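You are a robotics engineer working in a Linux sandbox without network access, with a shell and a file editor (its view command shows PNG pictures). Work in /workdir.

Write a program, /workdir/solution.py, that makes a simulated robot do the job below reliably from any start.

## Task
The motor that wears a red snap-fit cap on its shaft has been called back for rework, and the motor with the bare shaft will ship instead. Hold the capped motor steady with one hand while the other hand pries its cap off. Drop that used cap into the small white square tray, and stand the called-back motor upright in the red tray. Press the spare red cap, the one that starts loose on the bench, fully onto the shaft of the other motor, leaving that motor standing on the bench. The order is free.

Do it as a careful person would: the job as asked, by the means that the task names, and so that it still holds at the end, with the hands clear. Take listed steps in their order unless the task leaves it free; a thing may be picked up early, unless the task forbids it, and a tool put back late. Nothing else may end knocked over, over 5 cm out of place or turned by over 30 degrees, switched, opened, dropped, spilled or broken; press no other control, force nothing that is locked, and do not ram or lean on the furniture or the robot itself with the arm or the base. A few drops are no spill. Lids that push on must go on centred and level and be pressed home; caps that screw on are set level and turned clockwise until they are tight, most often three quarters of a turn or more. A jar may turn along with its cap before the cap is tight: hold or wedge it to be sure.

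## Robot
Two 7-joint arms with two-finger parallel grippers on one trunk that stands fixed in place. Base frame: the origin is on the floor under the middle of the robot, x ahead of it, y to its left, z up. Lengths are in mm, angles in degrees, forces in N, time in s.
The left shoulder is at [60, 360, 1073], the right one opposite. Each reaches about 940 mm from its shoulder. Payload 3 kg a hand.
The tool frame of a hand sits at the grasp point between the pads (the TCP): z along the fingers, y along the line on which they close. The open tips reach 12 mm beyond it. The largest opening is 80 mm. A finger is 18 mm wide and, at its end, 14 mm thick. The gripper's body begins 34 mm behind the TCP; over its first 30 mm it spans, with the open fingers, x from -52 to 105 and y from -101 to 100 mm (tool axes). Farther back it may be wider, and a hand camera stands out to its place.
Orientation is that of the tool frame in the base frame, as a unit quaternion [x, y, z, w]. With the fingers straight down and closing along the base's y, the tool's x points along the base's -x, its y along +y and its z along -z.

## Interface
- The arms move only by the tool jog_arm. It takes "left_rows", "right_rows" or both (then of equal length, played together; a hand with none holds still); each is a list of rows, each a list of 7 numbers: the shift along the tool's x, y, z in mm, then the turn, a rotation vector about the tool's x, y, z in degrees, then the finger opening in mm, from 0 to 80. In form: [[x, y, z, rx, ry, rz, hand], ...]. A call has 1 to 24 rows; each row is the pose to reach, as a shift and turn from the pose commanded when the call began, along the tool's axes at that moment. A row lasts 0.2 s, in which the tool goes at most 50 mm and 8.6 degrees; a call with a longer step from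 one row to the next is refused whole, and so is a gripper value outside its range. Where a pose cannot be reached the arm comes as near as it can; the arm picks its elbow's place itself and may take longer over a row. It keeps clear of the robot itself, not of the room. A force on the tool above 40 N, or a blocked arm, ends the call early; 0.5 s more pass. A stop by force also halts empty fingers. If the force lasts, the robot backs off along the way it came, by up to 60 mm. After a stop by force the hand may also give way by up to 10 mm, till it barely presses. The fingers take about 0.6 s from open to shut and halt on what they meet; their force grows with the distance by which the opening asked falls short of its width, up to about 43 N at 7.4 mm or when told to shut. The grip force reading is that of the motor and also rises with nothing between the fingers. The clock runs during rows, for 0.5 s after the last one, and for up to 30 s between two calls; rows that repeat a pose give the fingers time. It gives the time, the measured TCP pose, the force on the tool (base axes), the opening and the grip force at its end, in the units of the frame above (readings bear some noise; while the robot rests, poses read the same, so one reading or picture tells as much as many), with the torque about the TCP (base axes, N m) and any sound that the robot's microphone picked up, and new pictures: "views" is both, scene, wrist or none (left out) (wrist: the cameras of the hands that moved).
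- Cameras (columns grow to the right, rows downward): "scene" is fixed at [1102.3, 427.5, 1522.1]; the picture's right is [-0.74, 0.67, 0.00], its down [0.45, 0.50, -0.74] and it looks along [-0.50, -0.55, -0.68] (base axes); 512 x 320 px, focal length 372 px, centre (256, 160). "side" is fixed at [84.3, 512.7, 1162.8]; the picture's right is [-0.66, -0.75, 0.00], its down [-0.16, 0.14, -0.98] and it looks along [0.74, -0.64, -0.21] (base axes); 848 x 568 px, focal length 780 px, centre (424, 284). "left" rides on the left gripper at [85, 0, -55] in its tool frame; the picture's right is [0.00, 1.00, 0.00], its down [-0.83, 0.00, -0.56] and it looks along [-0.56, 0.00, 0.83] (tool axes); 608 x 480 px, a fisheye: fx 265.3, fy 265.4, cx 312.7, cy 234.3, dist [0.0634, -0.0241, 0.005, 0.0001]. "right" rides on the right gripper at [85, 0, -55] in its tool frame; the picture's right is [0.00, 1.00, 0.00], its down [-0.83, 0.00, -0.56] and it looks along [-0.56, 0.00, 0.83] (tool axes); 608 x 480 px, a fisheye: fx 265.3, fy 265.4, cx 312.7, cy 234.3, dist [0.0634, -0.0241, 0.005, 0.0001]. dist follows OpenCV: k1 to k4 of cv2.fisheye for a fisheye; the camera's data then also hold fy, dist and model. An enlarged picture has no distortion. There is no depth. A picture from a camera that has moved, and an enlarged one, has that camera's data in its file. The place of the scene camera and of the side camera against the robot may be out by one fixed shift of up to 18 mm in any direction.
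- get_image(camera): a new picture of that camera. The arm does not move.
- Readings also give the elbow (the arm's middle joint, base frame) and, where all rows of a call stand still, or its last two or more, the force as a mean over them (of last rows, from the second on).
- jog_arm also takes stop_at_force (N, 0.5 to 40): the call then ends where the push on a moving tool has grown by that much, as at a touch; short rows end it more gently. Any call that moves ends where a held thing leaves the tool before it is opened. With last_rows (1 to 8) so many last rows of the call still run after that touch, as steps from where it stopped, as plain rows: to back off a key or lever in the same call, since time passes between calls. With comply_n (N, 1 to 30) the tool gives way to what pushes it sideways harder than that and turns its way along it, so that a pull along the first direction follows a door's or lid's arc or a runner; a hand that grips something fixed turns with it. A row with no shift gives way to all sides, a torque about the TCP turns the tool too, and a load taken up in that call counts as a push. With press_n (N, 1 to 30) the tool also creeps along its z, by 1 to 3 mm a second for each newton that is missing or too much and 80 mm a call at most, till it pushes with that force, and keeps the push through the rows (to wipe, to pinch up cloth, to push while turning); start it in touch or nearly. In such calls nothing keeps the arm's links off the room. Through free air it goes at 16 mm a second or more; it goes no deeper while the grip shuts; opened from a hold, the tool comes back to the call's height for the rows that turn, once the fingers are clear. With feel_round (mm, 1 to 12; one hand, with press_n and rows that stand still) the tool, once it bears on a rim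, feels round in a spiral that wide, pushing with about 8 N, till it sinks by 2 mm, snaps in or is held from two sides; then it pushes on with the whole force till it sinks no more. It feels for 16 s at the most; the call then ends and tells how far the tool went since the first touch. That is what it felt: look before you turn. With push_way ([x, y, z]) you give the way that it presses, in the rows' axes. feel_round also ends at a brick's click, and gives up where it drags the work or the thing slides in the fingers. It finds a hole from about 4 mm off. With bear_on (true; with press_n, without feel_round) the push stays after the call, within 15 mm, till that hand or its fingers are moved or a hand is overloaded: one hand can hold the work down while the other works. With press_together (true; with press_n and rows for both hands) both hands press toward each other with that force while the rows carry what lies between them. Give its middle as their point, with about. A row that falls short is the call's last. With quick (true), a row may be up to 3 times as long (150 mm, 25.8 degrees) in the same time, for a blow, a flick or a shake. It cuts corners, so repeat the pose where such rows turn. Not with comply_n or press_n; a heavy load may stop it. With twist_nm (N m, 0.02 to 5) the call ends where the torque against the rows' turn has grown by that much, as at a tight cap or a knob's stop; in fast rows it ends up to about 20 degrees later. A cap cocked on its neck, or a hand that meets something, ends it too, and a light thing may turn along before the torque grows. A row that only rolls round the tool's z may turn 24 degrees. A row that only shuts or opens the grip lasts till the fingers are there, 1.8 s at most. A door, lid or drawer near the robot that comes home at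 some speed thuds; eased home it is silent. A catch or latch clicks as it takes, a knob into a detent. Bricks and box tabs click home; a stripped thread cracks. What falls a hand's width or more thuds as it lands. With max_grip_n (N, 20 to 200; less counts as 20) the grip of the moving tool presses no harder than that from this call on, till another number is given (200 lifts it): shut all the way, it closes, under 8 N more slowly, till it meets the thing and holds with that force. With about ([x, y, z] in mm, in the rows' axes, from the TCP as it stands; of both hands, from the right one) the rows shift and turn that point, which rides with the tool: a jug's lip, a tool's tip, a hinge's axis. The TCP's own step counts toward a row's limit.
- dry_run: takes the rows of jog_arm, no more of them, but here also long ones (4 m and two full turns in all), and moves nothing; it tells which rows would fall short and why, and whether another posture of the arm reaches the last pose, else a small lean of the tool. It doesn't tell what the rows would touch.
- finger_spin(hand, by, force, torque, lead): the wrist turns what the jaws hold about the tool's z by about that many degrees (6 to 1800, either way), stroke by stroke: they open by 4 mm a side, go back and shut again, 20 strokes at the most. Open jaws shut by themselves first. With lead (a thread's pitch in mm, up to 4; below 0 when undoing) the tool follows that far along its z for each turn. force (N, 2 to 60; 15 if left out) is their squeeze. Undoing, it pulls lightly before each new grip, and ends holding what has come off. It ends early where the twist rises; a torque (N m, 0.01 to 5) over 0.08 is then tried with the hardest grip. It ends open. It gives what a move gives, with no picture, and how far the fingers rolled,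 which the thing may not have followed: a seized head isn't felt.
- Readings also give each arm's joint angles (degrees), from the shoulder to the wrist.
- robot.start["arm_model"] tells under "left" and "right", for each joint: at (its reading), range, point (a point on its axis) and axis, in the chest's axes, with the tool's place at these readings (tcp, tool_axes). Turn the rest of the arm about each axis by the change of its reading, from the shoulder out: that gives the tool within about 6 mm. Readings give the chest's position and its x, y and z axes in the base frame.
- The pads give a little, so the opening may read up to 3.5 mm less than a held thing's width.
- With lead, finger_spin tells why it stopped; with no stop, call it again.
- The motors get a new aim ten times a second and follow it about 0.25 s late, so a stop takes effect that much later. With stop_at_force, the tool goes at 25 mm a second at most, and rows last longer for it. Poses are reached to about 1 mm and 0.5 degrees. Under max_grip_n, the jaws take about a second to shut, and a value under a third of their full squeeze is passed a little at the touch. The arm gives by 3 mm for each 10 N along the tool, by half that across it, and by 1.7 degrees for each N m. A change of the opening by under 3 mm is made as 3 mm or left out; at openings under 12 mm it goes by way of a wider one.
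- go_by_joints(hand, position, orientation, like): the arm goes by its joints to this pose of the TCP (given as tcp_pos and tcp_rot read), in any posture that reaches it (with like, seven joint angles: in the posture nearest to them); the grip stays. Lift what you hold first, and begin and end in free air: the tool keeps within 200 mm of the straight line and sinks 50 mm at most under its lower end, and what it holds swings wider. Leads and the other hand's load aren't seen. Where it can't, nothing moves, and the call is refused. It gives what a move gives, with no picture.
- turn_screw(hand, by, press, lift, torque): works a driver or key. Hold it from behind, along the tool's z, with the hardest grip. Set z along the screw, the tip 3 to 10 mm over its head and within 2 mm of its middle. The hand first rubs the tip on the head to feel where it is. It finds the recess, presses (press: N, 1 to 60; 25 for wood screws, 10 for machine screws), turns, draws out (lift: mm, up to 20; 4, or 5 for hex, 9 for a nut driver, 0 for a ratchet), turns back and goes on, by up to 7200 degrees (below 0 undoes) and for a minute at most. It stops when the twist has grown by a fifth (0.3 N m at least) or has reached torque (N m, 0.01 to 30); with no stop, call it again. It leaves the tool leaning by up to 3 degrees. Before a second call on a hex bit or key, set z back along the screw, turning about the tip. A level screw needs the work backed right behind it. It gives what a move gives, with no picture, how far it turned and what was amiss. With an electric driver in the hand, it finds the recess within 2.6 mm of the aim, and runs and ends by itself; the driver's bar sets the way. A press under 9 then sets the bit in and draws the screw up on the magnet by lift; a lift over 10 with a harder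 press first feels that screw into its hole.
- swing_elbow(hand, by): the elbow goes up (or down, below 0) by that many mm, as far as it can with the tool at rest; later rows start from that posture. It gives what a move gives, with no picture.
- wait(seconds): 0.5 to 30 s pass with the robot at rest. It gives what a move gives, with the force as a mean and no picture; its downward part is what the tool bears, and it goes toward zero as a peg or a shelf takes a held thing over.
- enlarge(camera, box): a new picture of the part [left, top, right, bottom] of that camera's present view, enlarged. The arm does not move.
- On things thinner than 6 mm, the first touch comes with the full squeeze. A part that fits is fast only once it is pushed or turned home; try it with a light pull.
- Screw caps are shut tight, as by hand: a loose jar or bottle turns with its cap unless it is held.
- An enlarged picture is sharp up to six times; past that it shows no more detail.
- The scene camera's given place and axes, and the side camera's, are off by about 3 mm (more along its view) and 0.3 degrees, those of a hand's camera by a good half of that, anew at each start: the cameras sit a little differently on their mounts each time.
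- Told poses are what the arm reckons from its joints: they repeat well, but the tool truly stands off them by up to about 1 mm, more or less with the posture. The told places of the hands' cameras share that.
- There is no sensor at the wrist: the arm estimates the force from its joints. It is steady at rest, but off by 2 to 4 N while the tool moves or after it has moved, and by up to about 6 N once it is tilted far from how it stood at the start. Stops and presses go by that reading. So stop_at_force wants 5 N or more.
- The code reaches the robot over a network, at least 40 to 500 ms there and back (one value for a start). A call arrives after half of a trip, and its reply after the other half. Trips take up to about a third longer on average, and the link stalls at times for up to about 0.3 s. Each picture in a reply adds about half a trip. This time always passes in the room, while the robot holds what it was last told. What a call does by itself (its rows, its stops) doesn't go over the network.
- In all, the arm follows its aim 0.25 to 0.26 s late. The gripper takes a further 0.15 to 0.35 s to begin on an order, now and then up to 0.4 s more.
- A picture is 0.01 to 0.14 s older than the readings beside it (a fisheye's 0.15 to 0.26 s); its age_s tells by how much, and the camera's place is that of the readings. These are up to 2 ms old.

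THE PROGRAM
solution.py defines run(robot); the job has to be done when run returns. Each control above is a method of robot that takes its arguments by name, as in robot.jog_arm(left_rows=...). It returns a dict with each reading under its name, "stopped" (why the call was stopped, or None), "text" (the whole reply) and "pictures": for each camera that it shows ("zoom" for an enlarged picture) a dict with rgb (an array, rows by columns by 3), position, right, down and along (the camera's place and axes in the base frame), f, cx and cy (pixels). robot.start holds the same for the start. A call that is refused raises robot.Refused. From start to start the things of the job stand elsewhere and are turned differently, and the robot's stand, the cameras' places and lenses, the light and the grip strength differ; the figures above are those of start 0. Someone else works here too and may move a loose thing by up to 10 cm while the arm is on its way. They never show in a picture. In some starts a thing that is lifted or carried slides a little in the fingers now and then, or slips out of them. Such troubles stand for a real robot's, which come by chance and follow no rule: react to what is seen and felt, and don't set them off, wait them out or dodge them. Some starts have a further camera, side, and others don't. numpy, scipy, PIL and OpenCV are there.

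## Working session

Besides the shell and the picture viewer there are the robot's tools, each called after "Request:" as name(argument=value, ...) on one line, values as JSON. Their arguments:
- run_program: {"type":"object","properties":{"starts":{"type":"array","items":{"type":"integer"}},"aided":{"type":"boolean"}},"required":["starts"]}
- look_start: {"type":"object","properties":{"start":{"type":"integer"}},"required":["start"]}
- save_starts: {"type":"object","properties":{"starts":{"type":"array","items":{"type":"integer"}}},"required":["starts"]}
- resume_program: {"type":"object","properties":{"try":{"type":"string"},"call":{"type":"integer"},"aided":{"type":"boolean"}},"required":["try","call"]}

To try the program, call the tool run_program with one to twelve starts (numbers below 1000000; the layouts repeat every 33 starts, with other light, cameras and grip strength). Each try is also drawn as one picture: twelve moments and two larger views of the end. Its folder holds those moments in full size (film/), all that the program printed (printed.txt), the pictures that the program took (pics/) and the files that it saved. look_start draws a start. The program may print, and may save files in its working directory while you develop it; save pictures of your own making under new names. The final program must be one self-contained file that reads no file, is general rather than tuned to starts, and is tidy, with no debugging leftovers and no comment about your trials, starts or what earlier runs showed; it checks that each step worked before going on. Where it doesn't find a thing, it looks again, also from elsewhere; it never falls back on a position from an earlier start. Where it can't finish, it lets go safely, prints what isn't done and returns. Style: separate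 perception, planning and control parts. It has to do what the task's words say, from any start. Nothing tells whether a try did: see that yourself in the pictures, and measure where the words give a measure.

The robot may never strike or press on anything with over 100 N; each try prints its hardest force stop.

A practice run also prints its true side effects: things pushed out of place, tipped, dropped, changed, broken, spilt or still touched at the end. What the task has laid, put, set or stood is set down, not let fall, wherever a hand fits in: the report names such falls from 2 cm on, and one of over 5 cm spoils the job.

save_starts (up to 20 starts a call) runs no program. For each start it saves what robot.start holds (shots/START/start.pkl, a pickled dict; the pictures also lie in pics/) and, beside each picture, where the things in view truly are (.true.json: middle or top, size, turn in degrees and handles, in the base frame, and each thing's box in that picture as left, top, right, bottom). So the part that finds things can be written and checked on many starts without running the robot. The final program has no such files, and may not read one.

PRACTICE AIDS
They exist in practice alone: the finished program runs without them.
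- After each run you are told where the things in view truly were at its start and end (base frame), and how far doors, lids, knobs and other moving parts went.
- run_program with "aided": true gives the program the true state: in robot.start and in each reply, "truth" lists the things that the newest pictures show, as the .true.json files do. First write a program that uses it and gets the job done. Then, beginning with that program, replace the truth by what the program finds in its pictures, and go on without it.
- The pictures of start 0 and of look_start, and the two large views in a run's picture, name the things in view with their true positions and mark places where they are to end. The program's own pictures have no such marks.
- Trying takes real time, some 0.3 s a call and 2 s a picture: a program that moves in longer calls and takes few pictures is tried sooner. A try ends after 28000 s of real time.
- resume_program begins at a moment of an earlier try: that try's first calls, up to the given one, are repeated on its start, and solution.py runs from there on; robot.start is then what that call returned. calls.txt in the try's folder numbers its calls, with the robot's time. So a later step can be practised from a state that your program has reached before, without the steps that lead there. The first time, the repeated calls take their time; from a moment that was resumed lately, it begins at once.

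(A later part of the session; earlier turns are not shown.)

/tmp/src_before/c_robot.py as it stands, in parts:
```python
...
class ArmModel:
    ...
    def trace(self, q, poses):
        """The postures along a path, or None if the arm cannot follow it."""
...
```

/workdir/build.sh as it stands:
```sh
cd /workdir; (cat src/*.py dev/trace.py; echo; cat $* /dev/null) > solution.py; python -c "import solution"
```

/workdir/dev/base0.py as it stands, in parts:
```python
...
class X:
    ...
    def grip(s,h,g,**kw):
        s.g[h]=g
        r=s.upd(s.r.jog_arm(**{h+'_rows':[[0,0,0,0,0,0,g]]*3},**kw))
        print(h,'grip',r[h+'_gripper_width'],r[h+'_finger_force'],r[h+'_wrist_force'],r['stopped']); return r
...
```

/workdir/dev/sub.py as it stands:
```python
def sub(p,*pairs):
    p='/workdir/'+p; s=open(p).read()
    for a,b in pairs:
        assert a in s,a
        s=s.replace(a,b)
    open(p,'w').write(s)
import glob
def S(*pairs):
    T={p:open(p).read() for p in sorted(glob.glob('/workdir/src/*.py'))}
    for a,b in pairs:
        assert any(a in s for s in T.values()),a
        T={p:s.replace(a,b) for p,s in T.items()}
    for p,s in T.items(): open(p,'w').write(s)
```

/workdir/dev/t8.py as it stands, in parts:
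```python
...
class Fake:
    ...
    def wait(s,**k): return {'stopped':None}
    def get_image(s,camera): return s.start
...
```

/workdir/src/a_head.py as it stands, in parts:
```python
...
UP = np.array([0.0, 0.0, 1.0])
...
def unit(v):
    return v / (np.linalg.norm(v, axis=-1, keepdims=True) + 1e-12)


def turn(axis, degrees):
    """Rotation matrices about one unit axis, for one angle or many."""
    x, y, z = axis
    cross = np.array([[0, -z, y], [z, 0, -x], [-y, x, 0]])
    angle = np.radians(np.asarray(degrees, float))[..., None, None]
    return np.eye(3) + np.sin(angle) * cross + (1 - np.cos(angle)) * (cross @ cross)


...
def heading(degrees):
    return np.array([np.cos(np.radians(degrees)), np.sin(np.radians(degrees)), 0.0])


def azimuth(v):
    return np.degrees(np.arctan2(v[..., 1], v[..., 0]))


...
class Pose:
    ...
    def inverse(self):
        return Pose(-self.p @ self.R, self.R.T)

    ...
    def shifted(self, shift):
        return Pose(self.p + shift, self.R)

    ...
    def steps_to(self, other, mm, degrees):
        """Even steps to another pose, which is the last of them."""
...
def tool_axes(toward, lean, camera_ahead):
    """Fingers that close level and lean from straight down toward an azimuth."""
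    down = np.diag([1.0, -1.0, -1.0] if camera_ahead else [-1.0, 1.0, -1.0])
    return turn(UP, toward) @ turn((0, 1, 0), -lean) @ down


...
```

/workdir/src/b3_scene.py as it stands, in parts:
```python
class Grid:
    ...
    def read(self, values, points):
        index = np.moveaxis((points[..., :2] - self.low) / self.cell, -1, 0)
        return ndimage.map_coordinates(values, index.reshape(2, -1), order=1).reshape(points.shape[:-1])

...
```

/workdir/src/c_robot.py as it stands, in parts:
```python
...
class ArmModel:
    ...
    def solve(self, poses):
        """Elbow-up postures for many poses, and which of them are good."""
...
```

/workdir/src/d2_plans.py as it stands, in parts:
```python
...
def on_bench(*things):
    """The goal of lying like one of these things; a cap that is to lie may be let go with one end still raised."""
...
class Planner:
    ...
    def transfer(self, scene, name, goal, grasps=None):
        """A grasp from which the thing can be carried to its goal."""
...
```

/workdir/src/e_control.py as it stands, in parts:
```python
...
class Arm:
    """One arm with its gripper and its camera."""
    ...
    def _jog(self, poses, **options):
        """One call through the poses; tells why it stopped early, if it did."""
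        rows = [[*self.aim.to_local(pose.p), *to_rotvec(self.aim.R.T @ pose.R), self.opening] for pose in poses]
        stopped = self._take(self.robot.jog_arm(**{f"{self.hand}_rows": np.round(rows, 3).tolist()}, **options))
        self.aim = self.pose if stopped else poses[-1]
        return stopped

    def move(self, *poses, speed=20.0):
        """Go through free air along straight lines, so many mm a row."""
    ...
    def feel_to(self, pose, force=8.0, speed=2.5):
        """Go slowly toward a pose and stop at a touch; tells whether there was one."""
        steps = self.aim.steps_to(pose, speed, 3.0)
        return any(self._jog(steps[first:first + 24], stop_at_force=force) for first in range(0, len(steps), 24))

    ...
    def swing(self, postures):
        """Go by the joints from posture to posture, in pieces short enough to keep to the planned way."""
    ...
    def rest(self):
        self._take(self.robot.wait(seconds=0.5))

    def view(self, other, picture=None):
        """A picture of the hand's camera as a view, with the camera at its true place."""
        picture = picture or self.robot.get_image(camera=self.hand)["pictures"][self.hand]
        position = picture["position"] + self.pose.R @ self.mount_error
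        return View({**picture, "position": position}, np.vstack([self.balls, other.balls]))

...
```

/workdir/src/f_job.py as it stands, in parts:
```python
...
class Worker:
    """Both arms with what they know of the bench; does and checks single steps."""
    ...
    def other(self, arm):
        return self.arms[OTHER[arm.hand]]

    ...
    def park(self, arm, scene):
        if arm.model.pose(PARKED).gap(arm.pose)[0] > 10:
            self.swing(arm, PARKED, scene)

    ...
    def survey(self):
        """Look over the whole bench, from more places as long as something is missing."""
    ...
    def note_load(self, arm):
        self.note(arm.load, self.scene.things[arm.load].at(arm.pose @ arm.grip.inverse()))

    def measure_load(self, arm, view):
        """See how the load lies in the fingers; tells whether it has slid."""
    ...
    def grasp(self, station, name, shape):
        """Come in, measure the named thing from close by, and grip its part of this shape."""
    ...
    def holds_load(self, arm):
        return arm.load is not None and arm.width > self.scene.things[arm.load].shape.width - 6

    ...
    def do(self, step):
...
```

```bash
cd /workdir && ls shots | tr '\n' ' '; for s in 17 50 83; do ls shots/$s/pics | tr '\n' ' '; python - <<EOF
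import json,glob
for f in sorted(glob.glob('shots/$s/pics/*scene*.true.json')):
    d=json.load(open(f))
    for t in (d if isinstance(d,list) else d.get('things',d)):
        if 'tray' in str(t): print($s,t)
EOF
done; python - <<EOF
import json,glob
for f in sorted(glob.glob('shots/4/pics/*scene*.true.json')):
    d=json.load(open(f))
    for t in (d if isinstance(d,list) else d.get('things',d)):
        if 'tray' in str(t): print(4,t)
EOF
```

```text
0 1 10 11 12 13 14 15 16 166 17 18 19 2 20 21 22 23 24 25 26 27 28 29 3 30 31 32 33 34 35 38 4 41 5 50 6 7 8 83 9 000_left.json 000_left.png 000_left.true.json 000_right.json 000_right.png 000_right.true.json 000_scene.json 000_scene.png 000_scene.true.json 000_side.json 000_side.png 000_side.true.json 17 {'name': 'red rework tray', 'top': [543.0, 704.0, 842.0], 'size': [176.0, 126.0], 'yaw': 134.0}
17 {'name': 'red rework tray', 'centre': [543.0, 704.0, 824.0], 'size': [200.0, 150.0, 45.0], 'yaw': 134.0, 'tilt': 179, 'foot_top_z': [800.0, 848.0], 'box': [132, 218, 214, 320]}
000_left.json 000_left.png 000_left.true.json 000_right.json 000_right.png 000_right.true.json 000_scene.json 000_scene.png 000_scene.true.json 000_side.json 000_side.png 000_side.true.json 50 {'name': 'red rework tray', 'top': [544.0, 704.0, 842.0], 'size': [176.0, 126.0], 'yaw': 134.0}
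000_left.json 000_left.png 000_left.true.json 000_right.json 000_right.png 000_right.true.json 000_scene.json 000_scene.png 000_scene.true.json 000_side.json 000_side.png 000_side.true.json 83 {'name': 'red rework tray', 'top': [543.0, 704.0, 842.0], 'size': [176.0, 126.0], 'yaw': 134.0}
83 {'name': 'red rework tray', 'centre': [543.0, 704.0, 824.0], 'size': [200.0, 150.0, 45.0], 'yaw': 134.0, 'tilt': 179, 'foot_top_z': [800.0, 848.0], 'box': [189, 236, 295, 320]}
4 {'name': 'red rework tray', 'top': [645.0, 685.0, 800.0], 'size': [176.0, 126.0], 'yaw': -136.0}
4 {'name': 'red rework tray', 'centre': [644.0, 685.0, 818.0], 'size': [200.0, 150.0, 45.0], 'yaw': -136.0, 'tilt': 0, 'foot_top_z': [796.0, 841.0], 'box': [152, 227, 239, 306]}
```

View /workdir/runs/017_start17/film.png

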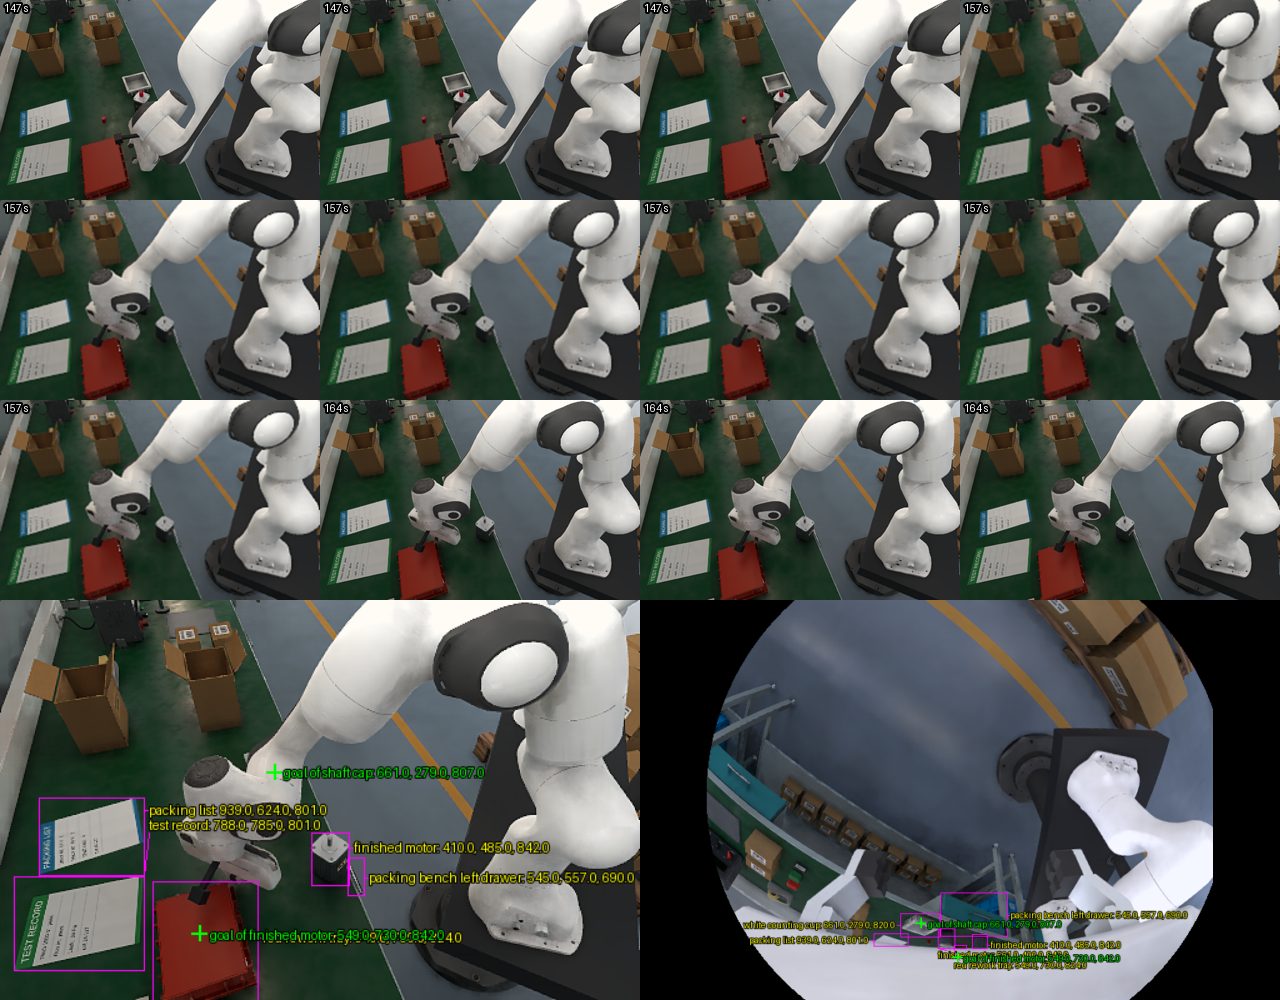

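```bash
cd /workdir && python - <<'EOF'
exec(open('/workdir/dev/sub.py').read())
S(('''        self.note_load(arm)
        trace(f"set down''','''        self.note_load(arm)
        if self.holds_load(arm) and arm.pose.p[2] > pose.p[2] + 6:
            self.measure_load(arm, arm.view(self.other(arm)))
            pose = station.pose @ station.grip.inverse() @ arm.grip
        trace(f"set down'''))
EOF
sh build.sh; cat src/c_robot.py
```

```text
# =============================================================================
# Robot model
# =============================================================================

def balls(xs, ys, zs, radius):
    """Rows of x, y, z and radius."""
    return lattice(xs, ys, zs, [radius])


CAMERA_PLACE = np.array([85.0, 0.0, -55.0])
GRIPPER_BALLS = np.vstack([
    balls([-12, 12], np.linspace(-93, 93, 17), [-42], 8),
    balls([0], np.linspace(-82, 82, 9), [-60], 22),
    balls([0], np.linspace(-78, 78, 7), [-90], 27),
    balls([-47, -34], [-16, 0, 16], [-50, -64, -78], 6),
    balls([92], [0], [-65], 20),
    [[73, 0, -76, 9], [58, 0, -83, 9], [43, 0, -90, 9]],
    balls([0], [-65, 65], [-128], 26),
    balls([0], [-82, 82], [-115], 18),
    [[0, 0, -128, 48], [0, 0, -160, 48], [0, 0, -207, 58], [0, 0, -255, 52]]])
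FINGER_BALLS = np.vstack([balls([-5, 5], [4, 10], [-2, 8], 4.5), [[0, 14, -12, 10], [0, 17, -26, 11]]])


def hand_balls(opening):
    """Balls that fill the hand, in the tool's frame; the fingers come first."""
    finger = FINGER_BALLS + [0, opening / 2, 0, 0]
    return np.vstack([finger, finger * [1, -1, 1, 1], GRIPPER_BALLS])


def placed_balls(local, p, R):
    """Balls of a body's frame at many poses of that body."""
    centres = local[:, :3] @ np.swapaxes(R, -1, -2) + p[..., None, :]
    return np.concatenate([centres, np.broadcast_to(local[:, 3:], centres.shape[:-1] + (1,))], -1)


def ball_gap(a, b):
    return (cdist(a[:, :3], b[:, :3]) - a[:, 3:] - b[:, 3]).min()


def stacked(poses):
    return np.array([pose.p for pose in poses]), np.array([pose.R for pose in poses])


class ArmModel:
    """Kinematics and bulk of one arm; joint angles come in rows of seven."""

    LEVER = 300.0      # weighs a turn of the tool against a shift
    MARGIN = np.array([8.0, 5.0, 8.0, 5.0, 8.0, 6.0, 7.0])

    def __init__(self, start, hand):
        model = start["arm_model"][hand]
        chest = Pose(np.array(start["chest position"]), np.array(start["chest axes"]).T)
        self.home = np.array(model["at"], float)
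        self.low, self.high = np.array(model["range"], float).T
        self.points = chest.to_world(model["point"])
        self.axes = unit(np.array(model["axis"]) @ chest.R.T)
        axes = chest.R @ np.array(model["tool_axes"]).T
        self.tool = Pose(chest.to_world(model["tcp"]), from_rotvec(to_rotvec(axes)))
        self.shoulder = self.points[1]
        self.link_balls = self._link_balls()
        bends = np.tile(self.home, (90, 1))
        bends[:, 3] = np.arange(90)
        spans = np.linalg.norm(self._chain(bends)[2][:, 5] - self.shoulder, axis=1)
        self.low[3] = spans.argmax() + 4.0
        self.span = spans.max()
        self.wrist = self.tool.to_local(self.points[5])
        self.reach = self.span + np.linalg.norm(self.wrist)

    def _link_balls(self):
        """Balls of the upper arm and the forearm, by the joint that carries them."""
        shoulder, upper, elbow, wrist = self.points[1:5]
        along = self.axes[4] * np.sign(self.axes[4] @ (wrist - elbow))
        inward = -np.sign(shoulder[1]) * self.axes[5]    # the arms are mirror images of each other
        upper_arm = [[*(shoulder + s * (upper - shoulder)), 72] for s in (0.5, 0.75)]
        upper_arm += [[*(elbow + s * self.axes[3]), 62] for s in (-55, 0, 55)]
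        forearm = [[*(wrist - back * along + out * inward), radius] for back, out, radius in (
            (320, 0, 65), (265, 0, 62), (215, 10, 60), (165, 55, 48), (115, 80, 42),
            (65, 88, 42), (0, 75, 58), (0, 35, 57), (0, 0, 57))]
        return {2: np.array(upper_arm), 4: np.array(forearm)}

    def _chain(self, q):
        """Each link's turn and shift from its home, and each joint's point and axis."""
        R, t = np.tile(np.eye(3), (len(q), 1, 1)), np.zeros((len(q), 3))
        links = []
        for i in range(7):
            point, axis = R @ self.points[i] + t, R @ self.axes[i]
            R = R @ turn(self.axes[i], q[:, i] - self.home[i])
            t = point - R @ self.points[i]
            links.append((R, t, point, axis))
        return [np.stack(part, 1) for part in zip(*links)]

    def _tool(self, R, t):
        return R[:, 6] @ self.tool.p + t[:, 6], R[:, 6] @ self.tool.R

    def pose(self, q):
        p, R = self._tool(*self._chain(np.atleast_2d(q))[:2])
        return Pose(p[0], R[0])

    def balls(self, q, opening):
        R, t, _, _ = self._chain(np.atleast_2d(q))
        parts = [placed_balls(hand_balls(opening), *self._tool(R, t))]
        parts += [placed_balls(local, t[:, i], R[:, i]) for i, local in self.link_balls.items()]
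        return np.concatenate(parts, 1)

    def may_reach(self, pose):
        """A quick first test: the fingers point downward, and the wrist is within the arm's span."""
        x, y, z = pose.to_local(self.shoulder)
        to_wrist = np.hypot(np.hypot(x, y) - np.hypot(*self.wrist[:2]), z - self.wrist[2])
        return pose.R[2, 2] < -0.1 and to_wrist < self.span

    def slack(self, q):
        """How far the joints are from their limits, in margins."""
        return (np.minimum(q - self.low, self.high - q) / self.MARGIN).min(-1)

    def _step(self, q, p, R, settle):
        """One damped step toward the poses; also tells which are already met."""
        link_R, link_t, points, axes = self._chain(q)
        at_p, at_R = self._tool(link_R, link_t)
        error = np.hstack([(p - at_p) / self.LEVER, np.radians(to_rotvec(R @ np.swapaxes(at_R, 1, 2)))])
        size = np.linalg.norm(error, axis=1, keepdims=True)
        columns = np.concatenate([np.cross(axes, at_p[:, None] - points) / self.LEVER, axes], 2)
        jacobian = np.swapaxes(columns, 1, 2)
        drift = np.zeros(q.shape + (1,))
        drift[:, 2, 0] = -settle * np.radians(q[:, 2])
        wanted = (error * np.minimum(1, 0.4 / (size + 1e-9)))[..., None] - jacobian @ drift
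        damping = (3e-4 + 0.05 * np.minimum(size, 0.4))[..., None] * np.eye(6)
        step = columns @ np.linalg.solve(jacobian @ columns + damping, wanted) + drift
        return q + np.degrees(step[..., 0]), size[:, 0] < 1.5e-3

    def solve(self, poses):
        """Elbow-up postures for many poses, and which of them are good."""
        p, R = stacked(poses)
        q = np.tile([0.0, 30.0, 0.0, 95.0, 0.0, 45.0, 0.0], (len(p), 1))
        swing = azimuth(p - self.shoulder) - azimuth(self.pose(q[0]).p - self.shoulder)
        q[:, 0] = swing * self.axes[0, 2]
        link_R, link_t, _, axes = self._chain(q)
        at_R = self._tool(link_R, link_t)[1]
        rest = np.swapaxes(at_R, 1, 2) @ R
        roll = np.degrees(np.arctan2(rest[:, 1, 0] - rest[:, 0, 1], rest[:, 0, 0] + rest[:, 1, 1]))
        q[:, 6] = roll * np.sum(axes[:, 6] * at_R[:, :, 2], 1)
        met = np.zeros(len(p), bool)
        busy = np.linalg.norm(p - self.shoulder, axis=1) < self.reach
        for count in range(40):
            if not busy.any():
                break
            q[busy], met[busy] = self._step(q[busy], p[busy], R[busy], 0.15 * (count < 10))
            q[:, :6] = np.clip(q, self.low + 1.3 * self.MARGIN, self.high - 1.3 * self.MARGIN)[:, :6]
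            busy &= ~met | (count < 10)
        middle = (self.low[6] + self.high[6]) / 2
        q[:, 6] = middle + wrap(q[:, 6] - middle)
        return q, met & (self.slack(q) > 1)

    def follow(self, q, poses):
        """Postures after a short straight move of each row to its pose, and which are good."""
        p, R = stacked(poses)
        for _ in range(12):
            q, met = self._step(q, p, R, 0.0)
            q = np.clip(q, self.low + 0.3 * self.MARGIN, self.high - 0.3 * self.MARGIN)
            if met.all():
                break
        return q, met

    def follow_paths(self, start, paths):
        """The postures along paths of equal length, and which of the paths the arm can follow."""
        q, good, postures = np.tile(start, (len(paths), 1)), np.ones(len(paths), bool), []
        for poses in zip(*paths):
            if good.any():
                q[good], good[good] = self.follow(q[good], list(itertools.compress(poses, good)))
            postures.append(q.copy())
        return np.stack(postures, 1), good

    def yaw_between(self, start, goal):
        """About how far the tool turns round the vertical from one posture to the other."""
        return np.mean(self._chain(np.linspace(start, goal, 5))[3][..., 2] @ (goal - start))
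```

```bash
cd /workdir && cat > dev/e9.py <<'EOF'


def run(robot):
    w=Worker(robot); arm=w.arms['left']
    T=[t for t in robot.start['truth'] if 'tray' in t['name']][0]; print(T)
    z=T['top'][2]-42; c=np.r_[T['top'][:2],z]; out=heading(44); axis=np.cross(out,UP)
    pivot=c-75*out; touch=c-58*out+45*UP
    def pose_at(theta,lean,inward=0):
        r=turn(axis,theta)@(touch-pivot); R=tool_axes(44,lean,True)
        return Pose(pivot+r-inward*unit(r)-12*R[:,2],R)
    arm.opening=60
    arm.move(arm.aim.shifted(120*UP))
    q,ok=arm.model.solve([pose_at(0,5).shifted(150*UP)]); print(q,ok)
    arm.swing(q); arm.move(pose_at(0,5).shifted(20*UP)); idle=arm.force
    print('touch',arm.feel_to(pose_at(0,5).shifted(-10*UP),8),arm.pose.p-pose_at(0,5).p,arm.force-idle)
    inward=3.0-(arm.pose.p-pose_at(0,5).p)[2]
    for theta in np.arange(0,91,6):
        p=pose_at(theta,5+50*theta/85,inward)
        st=arm._jog([p]*3)
        f=arm.force-idle; r=unit(turn(axis,theta)@(touch-pivot))
        inward+=np.clip(0.2*(15-f@r),-2,1)
        tr=[t for t in robot.get_image(camera='side')['truth'] if 'tray' in t['name']] if theta%12==0 else ''
        print(theta,st,round(inward,1),np.round([f@out,f[2]],1),[(t.get('centre') or t.get('top'),t.get('tilt')) for t in tr])
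    arm.move(arm.aim.shifted(-60*out+20*UP),speed=5); robot.get_image(camera='side')
    arm.move(arm.aim.shifted(-40*out+150*UP),speed=8); print([t for t in robot.get_image(camera='side')['truth'] if 'tray' in t['name']])
EOF
sh build.sh dev/e9.py
```

```text
(no output)
```

Request:
run_program(starts=[17], aided=true)

```text
start 17: the program crashed; ended at 41 s after 30 calls; force stops 1, the hardest at 44 N; side effects: none; picture: runs/026_start17/film.png
truly, at the start (base frame, mm): finished motor middle [399.0, 611.0, 842.0], turned 105.0 degrees; shaft cap middle [400.0, 611.0, 904.0], turned 105.0 degrees; white counting cup middle [661.0, 279.0, 820.0], turned -44.0 degrees; red rework tray top [543.0, 704.0, 842.0], turned 134.0 degrees; finished motor middle [410.0, 485.0, 842.0], turned 76.0 degrees; motor shaft middle [411.0, 485.0, 900.0], turned to 0.0 degrees (shut 0.0, open 360.0); red rework tray middle [543.0, 704.0, 824.0], turned 134.0 degrees; shaft cap middle [681.0, 533.0, 813.0], turned 133.0 degrees; packing bench left drawer middle [545.0, 557.0, 690.0], slid to 0.0 (shut 0.0, open 340.0); desiccant sachet middle [486.0, 839.0, 803.0]; front carton flap middle [891.0, 59.0, 990.0], turned to 132.0 degrees (shut 0.0, open 150.0)
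truly, at the end (base frame, mm): finished motor middle [351.0, 589.0, 842.0], turned 83.0 degrees; shaft cap middle [352.0, 589.0, 904.0], turned 83.0 degrees; white counting cup middle [661.0, 279.0, 820.0], turned -44.0 degrees; red rework tray top [533.0, 691.0, 843.0], turned 133.0 degrees; finished motor middle [410.0, 485.0, 842.0], turned 76.0 degrees; motor shaft middle [411.0, 485.0, 900.0], turned to 0.0 degrees (shut 0.0, open 360.0); red rework tray middle [533.0, 691.0, 824.0], turned 133.0 degrees; packing bench left drawer middle [545.0, 557.0, 690.0], slid to 0.0 (shut 0.0, open 340.0); desiccant sachet middle [485.0, 838.0, 804.0]; shaft cap middle [681.0, 533.0, 813.0], turned 133.0 degrees; desiccant sachet middle [573.0, 898.0, 805.0]; test record middle [788.0, 785.0, 801.0], its own corners [[660.0, 776.0, 800.0], [754.0, 661.0, 801.0], [916.0, 793.0, 800.0], [823.0, 908.0, 801.0]], 100% lying open; blow-off box blow button middle [211.0, 955.0, 854.0], slid to -0.0 (shut 0.0, open 4.0); front carton flap middle [891.0, 59.0, 990.0], turned to 132.0 degrees (shut 0.0, open 150.0); desiccant sachet middle [653.0, 973.0, 805.0]
truly, parts that move: motor shaft turns from 0 (shut) to 360 (open) degrees: 0 at the start, 0 to 0 on the way, 0 at the end; packing bench left drawer slides from 0 (shut) to 340 (open) mm: 0 at the start, 0 to 0 on the way, 0 at the end; front carton flap turns from 0 (shut) to 150 (open) degrees: 132 at the start, 132 to 132 on the way, 132 at the end; blow-off box blow button slides from 0 (shut) to 4 (open) mm: -0 at the start, -0 to -0 on the way, -0 at the end
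{'name': 'red rework tray', 'top': [543.0, 704.0, 842.0], 'size': [176.0, 126.0], 'yaw': 134.0}
[[ -34.1   -0.1   -0.2  130.1   -1.2   45.1 -169.5]] [ True]
touch True [0.1 0.3 1.7] [-1.5 -1.1  2.6]
0 None 2.3 [-0.3  7.2] [([544.0, 703.0, 842.0], None), ([544.0, 704.0, 824.0], 179)]
6 None 3.3 [-0.2  6.2] []
12 None 4.3 [-0.4  9.1] [([538.0, 697.0, 842.0], None), ([538.0, 697.0, 824.0], 179)]
18 None 5.2 [ 1.3 10.2] []
24 None 5.5 [ 0.5 13.5] [([532.0, 690.0, 842.0], None), ([532.0, 691.0, 824.0], 179)]
30 None 5.2 [ 3.7 17.6] []
36 None 3.2 [ 1.3 28.3] [([533.0, 691.0, 842.0], None), ([533.0, 691.0, 824.0], 179)]
42 stopped in row 3 (left hand): the force on the tool passed its limit at 44 N (the readings are from after the stop); the commanded pose is now the measured one 4.2 [0.9 0.3] []
48 None 5.2 [3.8 4.9] [([532.0, 691.0, 842.0], None), ([533.0, 691.0, 824.0], 179)]
54 None 6.2 [1.9 2.4] []
60 None 7.2 [1.8 2.7] [([533.0, 691.0, 842.0], None), ([533.0, 691.0, 824.0], 179)]
66 None 8.2 [2.  2.2] []
72 None 9.2 [2.  2.5] [([533.0, 691.0, 842.0], None), ([533.0, 691.0, 824.0], 179)]
78 None 10.2 [1.9 2.5] []
84 None 11.2 [1.8 2.3] [([533.0, 691.0, 842.0], None), ([533.0, 691.0, 824.0], 179)]
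90 None 12.2 [1.8 2.3] []
Traceback (most recent call last):
  File "solution.py", line 2184, in run
    arm.move(arm.aim.shifted(-60*out+20*UP),speed=5); robot.get_image(camera='side')
    ~~~~~~~~^^^^^^^^^^^^^^^^^^^^^^^^^^^^^^^^^^^^^^^^
  File "solution.py", line 1661, in move
    raise Setback(stopped or f"the {self.hand} hand fell short by {distance:.0f} mm")
<run_path>.Setback: the left hand fell short by 54 mm
```

```bash
cd /workdir && cat > dev/e9.py <<'EOF'


def run(robot):
    w=Worker(robot); arm=w.arms['left']
    def tray(): return [t for t in robot.get_image(camera='side')['truth'] if 'tray' in t['name'] and 'centre' in t][0]
    T=[t for t in robot.start['truth'] if 'tray' in t['name']][0]
    z=T['top'][2]-42; c=np.r_[T['top'][:2],z]; out=heading(44); axis=np.cross(out,UP); R=tool_axes(44,8,True)
    def at(heel): return Pose(c-heel*out+45*UP-12*R[:,2]+9*R[:,0],R)
    arm.opening=50
    arm.move(arm.aim.shifted(120*UP))
    q,ok=arm.model.solve([at(70).shifted(150*UP)])
    arm.swing(q)
    for heel,N in ((66,28),(70,28),(74,28),(78,28),(82,20)):
        c[:2]=tray()['centre'][:2]
        arm.move(at(heel).shifted(15*UP)); idle=arm.force
        print(heel,'touch',arm.feel_to(at(heel).shifted(-8*UP),8),arm.pose.p-at(heel).p)
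        for _ in range(3): arm._jog([arm.aim.shifted(-np.clip(0.3*(N-(arm.force-idle)[2]),-3,3)*UP)]*3)
        a=arm.aim
        for d in (0,6,12):
            arm._jog([a.shifted(-d*out)]*3); f=arm.force-idle; t=tray(); print('  ',d,np.round([f@out,f[2]],1),t['centre'],t['tilt'],t['foot_top_z'])
        arm._jog([a]*3); arm.move(a.shifted(25*UP),speed=3)
EOF
sh build.sh dev/e9.py
```

```text
(no output)
```

Request:
run_program(starts=[17], aided=true)

```text
start 17: the program ran to its end; ended at 101 s after 73 calls; force stops 0; side effects: none; picture: runs/027_start17/film.png
truly, at the start (base frame, mm): finished motor middle [399.0, 611.0, 842.0], turned 105.0 degrees; shaft cap middle [400.0, 611.0, 904.0], turned 105.0 degrees; white counting cup middle [661.0, 279.0, 820.0], turned -44.0 degrees; red rework tray top [543.0, 704.0, 842.0], turned 134.0 degrees; finished motor middle [410.0, 485.0, 842.0], turned 76.0 degrees; motor shaft middle [411.0, 485.0, 900.0], turned to 0.0 degrees (shut 0.0, open 360.0); red rework tray middle [543.0, 704.0, 824.0], turned 134.0 degrees; shaft cap middle [681.0, 533.0, 813.0], turned 133.0 degrees; packing bench left drawer middle [545.0, 557.0, 690.0], slid to 0.0 (shut 0.0, open 340.0); desiccant sachet middle [486.0, 839.0, 803.0]; front carton flap middle [891.0, 59.0, 990.0], turned to 132.0 degrees (shut 0.0, open 150.0)
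truly, at the end (base frame, mm): finished motor middle [399.0, 611.0, 842.0], turned 105.0 degrees; shaft cap middle [400.0, 611.0, 904.0], turned 105.0 degrees; white counting cup middle [661.0, 279.0, 820.0], turned -44.0 degrees; red rework tray top [551.0, 706.0, 842.0], turned 133.0 degrees; finished motor middle [410.0, 485.0, 842.0], turned 76.0 degrees; red rework tray middle [551.0, 706.0, 824.0], turned 133.0 degrees; motor shaft middle [411.0, 485.0, 900.0], turned to 0.0 degrees (shut 0.0, open 360.0); packing bench left drawer middle [545.0, 557.0, 690.0], slid to 0.0 (shut 0.0, open 340.0); desiccant sachet middle [499.0, 855.0, 804.0]; shaft cap middle [681.0, 533.0, 813.0], turned 133.0 degrees; desiccant sachet middle [573.0, 898.0, 805.0]; test record middle [788.0, 785.0, 801.0], its own corners [[660.0, 776.0, 800.0], [754.0, 661.0, 801.0], [916.0, 793.0, 800.0], [823.0, 908.0, 801.0]], 100% lying open; desiccant sachet middle [653.0, 973.0, 805.0]; front carton flap middle [891.0, 59.0, 990.0], turned to 132.0 degrees (shut 0.0, open 150.0); packing list middle [939.0, 624.0, 801.0], its own corners [[814.0, 593.0, 801.0], [926.0, 496.0, 800.0], [1063.0, 654.0, 801.0], [951.0, 751.0, 801.0]], 100% lying open
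truly, parts that move: motor shaft turns from 0 (shut) to 360 (open) degrees: 0 at the start, 0 to 0 on the way, 0 at the end; packing bench left drawer slides from 0 (shut) to 340 (open) mm: 0 at the start, 0 to 0 on the way, 0 at the end; front carton flap turns from 0 (shut) to 150 (open) degrees: 132 at the start, 132 to 132 on the way, 132 at the end; blow-off box blow button slides from 0 (shut) to 4 (open) mm: -0 at the start, -0 to -0 on the way, -0 at the end
66 touch True [0.3 0.  1. ]
   0 [-1.7 19.4] [545.0, 705.0, 824.0] 179 [800.0, 848.0]
   6 [ 4.4 16.8] [543.0, 702.0, 823.0] 180 [800.0, 845.0]
   12 [ 4.3 17.8] [540.0, 699.0, 830.0] 175 [800.0, 859.0]
70 touch True [-0.6  0.2  0.7]
   0 [-6.1 17.2] [547.0, 705.0, 824.0] 179 [800.0, 847.0]
   6 [ 1.7 15.9] [546.0, 704.0, 829.0] 175 [800.0, 857.0]
   12 [ 1.4 17.1] [541.0, 698.0, 824.0] 179 [800.0, 848.0]
74 touch True [ 0.4 -0.   0.5]
   0 [-0.7 18.4] [549.0, 705.0, 824.0] 179 [800.0, 847.0]
   6 [ 3.5 17.1] [547.0, 704.0, 829.0] 175 [800.0, 858.0]
   12 [ 3.2 17.1] [542.0, 699.0, 824.0] 179 [800.0, 847.0]
78 touch True [ 0.2 -0.2 -0.2]
   0 [-6.  19.7] [550.0, 705.0, 824.0] 179 [800.0, 847.0]
   6 [ 3.7 17.8] [548.0, 704.0, 829.0] 175 [800.0, 857.0]
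   12 [ 4.1 19.4] [546.0, 702.0, 837.0] 169 [800.0, 874.0]
82 touch True [ 0.4  0.3 -0.7]
   0 [-3.1 16.1] [551.0, 706.0, 823.0] 179 [800.0, 847.0]
   6 [ 3.6 17.2] [549.0, 704.0, 829.0] 175 [800.0, 858.0]
   12 [ 5.1 16. ] [546.0, 701.0, 839.0] 167 [800.0, 877.0]
```

```bash
cd /workdir && cat > dev/e9.py <<'EOF'


def run(robot):
    w=Worker(robot); arm=w.arms['left']; w.survey(); z=w.scene.bench.z
    for name,site in (('shipping',(560,400)),('rework',(700,420))):
        th=w.scene.things[name]
        step=w.planner.transfer(w.scene,name,on_bench(*[th.at(Pose(np.r_[site,z],turn(UP,a))) for a in (0,30,60)])); print(name,step and step.grasp.hand)
        w.do(step)
    w.park(w.arms['right'],w.scene)
    c=w.scene.things['tray'].middle; print(c,z,azimuth(w.scene.things['tray'].pose.R[:,1]))
    q,ok=arm.model.solve([Pose(c-75*heading(44)+150*UP,tool_axes(44,15,True))]); w.swing(arm,q[0],w.scene); arm.rest()
EOF
sh build.sh dev/e9.py
```

```text
(no output)
```

Request:
run_program(starts=[17], aided=true)

```text
start 17: the program ran to its end; ended at 172 s after 69 calls; force stops 0; side effects: ship motor was pushed out of place; picture: runs/028_start17/film.png
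truly, at the start (base frame, mm): finished motor middle [399.0, 611.0, 842.0], turned 105.0 degrees; shaft cap middle [400.0, 611.0, 904.0], turned 105.0 degrees; white counting cup middle [661.0, 279.0, 820.0], turned -44.0 degrees; red rework tray top [543.0, 704.0, 842.0], turned 134.0 degrees; finished motor middle [410.0, 485.0, 842.0], turned 76.0 degrees; motor shaft middle [411.0, 485.0, 900.0], turned to 0.0 degrees (shut 0.0, open 360.0); red rework tray middle [543.0, 704.0, 824.0], turned 134.0 degrees; shaft cap middle [681.0, 533.0, 813.0], turned 133.0 degrees; packing bench left drawer middle [545.0, 557.0, 690.0], slid to 0.0 (shut 0.0, open 340.0); desiccant sachet middle [486.0, 839.0, 803.0]; front carton flap middle [891.0, 59.0, 990.0], turned to 132.0 degrees (shut 0.0, open 150.0)
truly, at the end (base frame, mm): finished motor middle [699.0, 421.0, 842.0], turned 90.0 degrees; shaft cap middle [700.0, 421.0, 904.0], turned 90.0 degrees; white counting cup middle [661.0, 279.0, 820.0], turned -44.0 degrees; red rework tray top [543.0, 704.0, 842.0], turned 134.0 degrees; finished motor middle [561.0, 400.0, 842.0], turned 0.0 degrees; red rework tray middle [543.0, 704.0, 824.0], turned 134.0 degrees; desiccant sachet middle [486.0, 839.0, 803.0]; motor shaft middle [561.0, 399.0, 900.0], turned to -0.0 degrees (shut 0.0, open 360.0); shaft cap middle [681.0, 533.0, 813.0], turned 133.0 degrees; packing bench left drawer middle [545.0, 557.0, 690.0], slid to 0.0 (shut 0.0, open 340.0); desiccant sachet middle [573.0, 898.0, 805.0]; test record middle [788.0, 785.0, 801.0], its own corners [[660.0, 776.0, 800.0], [754.0, 661.0, 801.0], [916.0, 793.0, 800.0], [823.0, 908.0, 801.0]], 100% lying open; blow-off box blow button middle [211.0, 955.0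, 854.0], slid to -0.0 (shut 0.0, open 4.0)
truly, parts that move: motor shaft turns from 0 (shut) to 360 (open) degrees: 0 at the start, 0 to 0 on the way, -0 at the end; packing bench left drawer slides from 0 (shut) to 340 (open) mm: 0 at the start, 0 to 0 on the way, 0 at the end; front carton flap turns from 0 (shut) to 150 (open) degrees: 132 at the start, 132 to 132 on the way, 132 at the end; front carton flap turns from 0 (shut) to 150 (open) degrees: 132 at the start, 132 to 132 on the way, 132 at the end; back carton flap turns from 0 (shut) to 150 (open) degrees: 135.3 at the start, 135.3 to 135.3 on the way, 135.3 at the end; front carton flap turns from 0 (shut) to 150 (open) degrees: 123.5 at the start, 123.5 to 123.5 on the way, 123.5 at the end; motor shaft turns from 0 (shut) to 360 (open) degrees: -0 at the start, -0 to -0 on the way, -0 at the end; motor shaft turns from 0 (shut) to 360 (open) degrees: 0 at the start, 0 to 0 on the way, 0 at the end
shipping left
rework left
[544.  706.2 822. ] 798.4249568173059 -136.18922929056177
```

```bash
cd /workdir && cat > dev/e10.py <<'EOF'


def bare_arm(robot):
    rd=dict(robot.wait(seconds=0.5))
    arm=Arm.__new__(Arm); arm.robot,arm.hand,arm.readings=robot,'left',rd; arm.aim=arm.pose; arm.opening=50; arm.heard=''
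    return arm

def run(robot):
    arm=bare_arm(robot)
    def tray(): return ([t for t in robot.get_image(camera='side')['truth'] if 'tray' in t['name'] and 'centre' in t]+[dict(centre=None,tilt=None)])[0]
    z=800.; c=np.r_[543,704,z]; out=heading(44); axis=np.cross(out,UP); pivot=c-75*out
    def at(theta,inward=0):
        R=tool_axes(44,np.interp(theta,[0,45,60],[12,52,58]),True); r=turn(axis,theta)@UP
        return Pose(pivot+45*r-inward*R[:,2]*-1-12*R[:,2]-2*R[:,0],R)
    arm.move(at(0).shifted(15*UP)); idle=arm.force
    print('touch',arm.feel_to(at(0).shifted(-8*UP),8),arm.pose.p-at(0).p)
    for theta in np.arange(0,91,6):
        st=arm._jog(arm.aim.steps_to(at(theta,3),2.5,4))
        f=arm.force-idle; t=tray()
        print(theta,st,np.round([f@out,f[2]],1),t['centre'],t['tilt'],np.round(arm.pose.p-arm.aim.p,1))
        if st or np.linalg.norm(f)>30: break
    for k in range(3):
        arm.move(arm.aim.shifted(-25*out+25*UP),speed=5); print(tray())
EOF
sh build.sh dev/e10.py
```

```text
(no output)
```

Request:
resume_program(try="028_start17", call=69, aided=true)

```text
start 17: the program crashed; ended at 209 s after 36 calls; force stops 0; side effects: ship motor was pushed out of place; picture: runs/029_start17/film.png
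truly, at the start (base frame, mm): finished motor middle [399.0, 611.0, 842.0], turned 105.0 degrees; shaft cap middle [400.0, 611.0, 904.0], turned 105.0 degrees; white counting cup middle [661.0, 279.0, 820.0], turned -44.0 degrees; red rework tray top [543.0, 704.0, 842.0], turned 134.0 degrees; finished motor middle [410.0, 485.0, 842.0], turned 76.0 degrees; motor shaft middle [411.0, 485.0, 900.0], turned to 0.0 degrees (shut 0.0, open 360.0); red rework tray middle [543.0, 704.0, 824.0], turned 134.0 degrees; shaft cap middle [681.0, 533.0, 813.0], turned 133.0 degrees; packing bench left drawer middle [545.0, 557.0, 690.0], slid to 0.0 (shut 0.0, open 340.0); desiccant sachet middle [486.0, 839.0, 803.0]; front carton flap middle [891.0, 59.0, 990.0], turned to 132.0 degrees (shut 0.0, open 150.0)
truly, at the end (base frame, mm): finished motor middle [699.0, 421.0, 842.0], turned 90.0 degrees; shaft cap middle [700.0, 421.0, 904.0], turned 90.0 degrees; white counting cup middle [661.0, 279.0, 820.0], turned -44.0 degrees; red rework tray top [543.0, 702.0, 842.0], turned 134.0 degrees; finished motor middle [560.0, 400.0, 842.0], turned 0.0 degrees; red rework tray middle [543.0, 702.0, 824.0], turned 134.0 degrees; packing bench left drawer middle [545.0, 557.0, 690.0], slid to 0.0 (shut 0.0, open 340.0); desiccant sachet middle [485.0, 839.0, 803.0]; motor shaft middle [560.0, 399.0, 900.0], turned to -0.0 degrees (shut 0.0, open 360.0); shaft cap middle [681.0, 533.0, 813.0], turned 133.0 degrees; desiccant sachet middle [573.0, 898.0, 805.0]; test record middle [788.0, 785.0, 801.0], its own corners [[660.0, 776.0, 800.0], [754.0, 661.0, 801.0], [916.0, 793.0, 800.0], [823.0, 908.0, 801.0]], 100% lying open; desiccant sachet middle [653.0, 973.0, 805.0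]; blow-off box blow button middle [211.0, 955.0, 854.0], slid to -0.0 (shut 0.0, open 4.0)
truly, parts that move: motor shaft turns from 0 (shut) to 360 (open) degrees: 0 at the start, 0 to 0 on the way, -0 at the end; packing bench left drawer slides from 0 (shut) to 340 (open) mm: 0 at the start, 0 to 0 on the way, 0 at the end; front carton flap turns from 0 (shut) to 150 (open) degrees: 132 at the start, 132 to 132 on the way, 132 at the end; front carton flap turns from 0 (shut) to 150 (open) degrees: 132 at the start, 132 to 132 on the way, 132 at the end; back carton flap turns from 0 (shut) to 150 (open) degrees: 135.3 at the start, 135.3 to 135.3 on the way, 135.3 at the end; front carton flap turns from 0 (shut) to 150 (open) degrees: 123.5 at the start, 123.5 to 123.5 on the way, 123.5 at the end; blow-off box blow button slides from 0 (shut) to 4 (open) mm: -0 at the start, -0 to -0 on the way, -0 at the end; blow-off box power switch turns from 0 (shut) to 90 (open) degrees: 0 at the start, 0 to 0 on the way, 0 at the end
touch True [-0.  -0.  -0.3]
0 None [-4.   7.4] [545.0, 704.0, 824.0] 179 [ 0.  -0.4  2.3]
6 None [0.9 5.8] [543.0, 702.0, 824.0] 179 [1.  0.1 2.3]
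12 None [0.3 1.7] [543.0, 702.0, 824.0] 179 [-0.2 -0.5 -0.1]
18 None [0.4 0.5] [543.0, 702.0, 824.0] 179 [-0.3  0.2  0.4]
24 None [0.2 0.6] [543.0, 702.0, 824.0] 179 [-0.3  0.1 -0.1]
30 None [-1.1  1.5] [543.0, 702.0, 824.0] 179 [1.3 0.2 0.6]
36 None [-0.2  1.3] [543.0, 702.0, 824.0] 179 [4.2 3.5 3.6]
42 None [0.1 1.5] [543.0, 702.0, 824.0] 179 [7.2 6.4 7.3]
48 None [-0.7  0.1] [543.0, 702.0, 824.0] 179 [10.   9.  12.4]
54 None [-1.5  0.9] [543.0, 702.0, 824.0] 179 [12.7  9.8 17.4]
60 None [-0.8  0.1] [543.0, 702.0, 824.0] 179 [14.5 11.6 21.4]
66 None [0.1 0.7] [543.0, 702.0, 824.0] 179 [14.8 11.4 24. ]
72 None [-0.9  0.4] [543.0, 702.0, 824.0] 179 [14.3 10.6 27. ]
78 None [1.  0.9] [543.0, 702.0, 824.0] 179 [14.7 10.  29.2]
84 None [-1.2 -0.7] [543.0, 702.0, 824.0] 179 [14.   8.9 30.7]
90 None [-0.1 -1. ] [543.0, 702.0, 824.0] 179 [13.1  8.4 33.3]
Traceback (most recent call last):
  File "solution.py", line 2183, in run
    arm.move(arm.aim.shifted(-25*out+25*UP),speed=5); print(tray())
    ~~~~~~~~^^^^^^^^^^^^^^^^^^^^^^^^^^^^^^^^^^^^^^^^
  File "solution.py", line 1661, in move
    raise Setback(stopped or f"the {self.hand} hand fell short by {distance:.0f} mm")
<run_path>.Setback: the left hand fell short by 48 mm
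```

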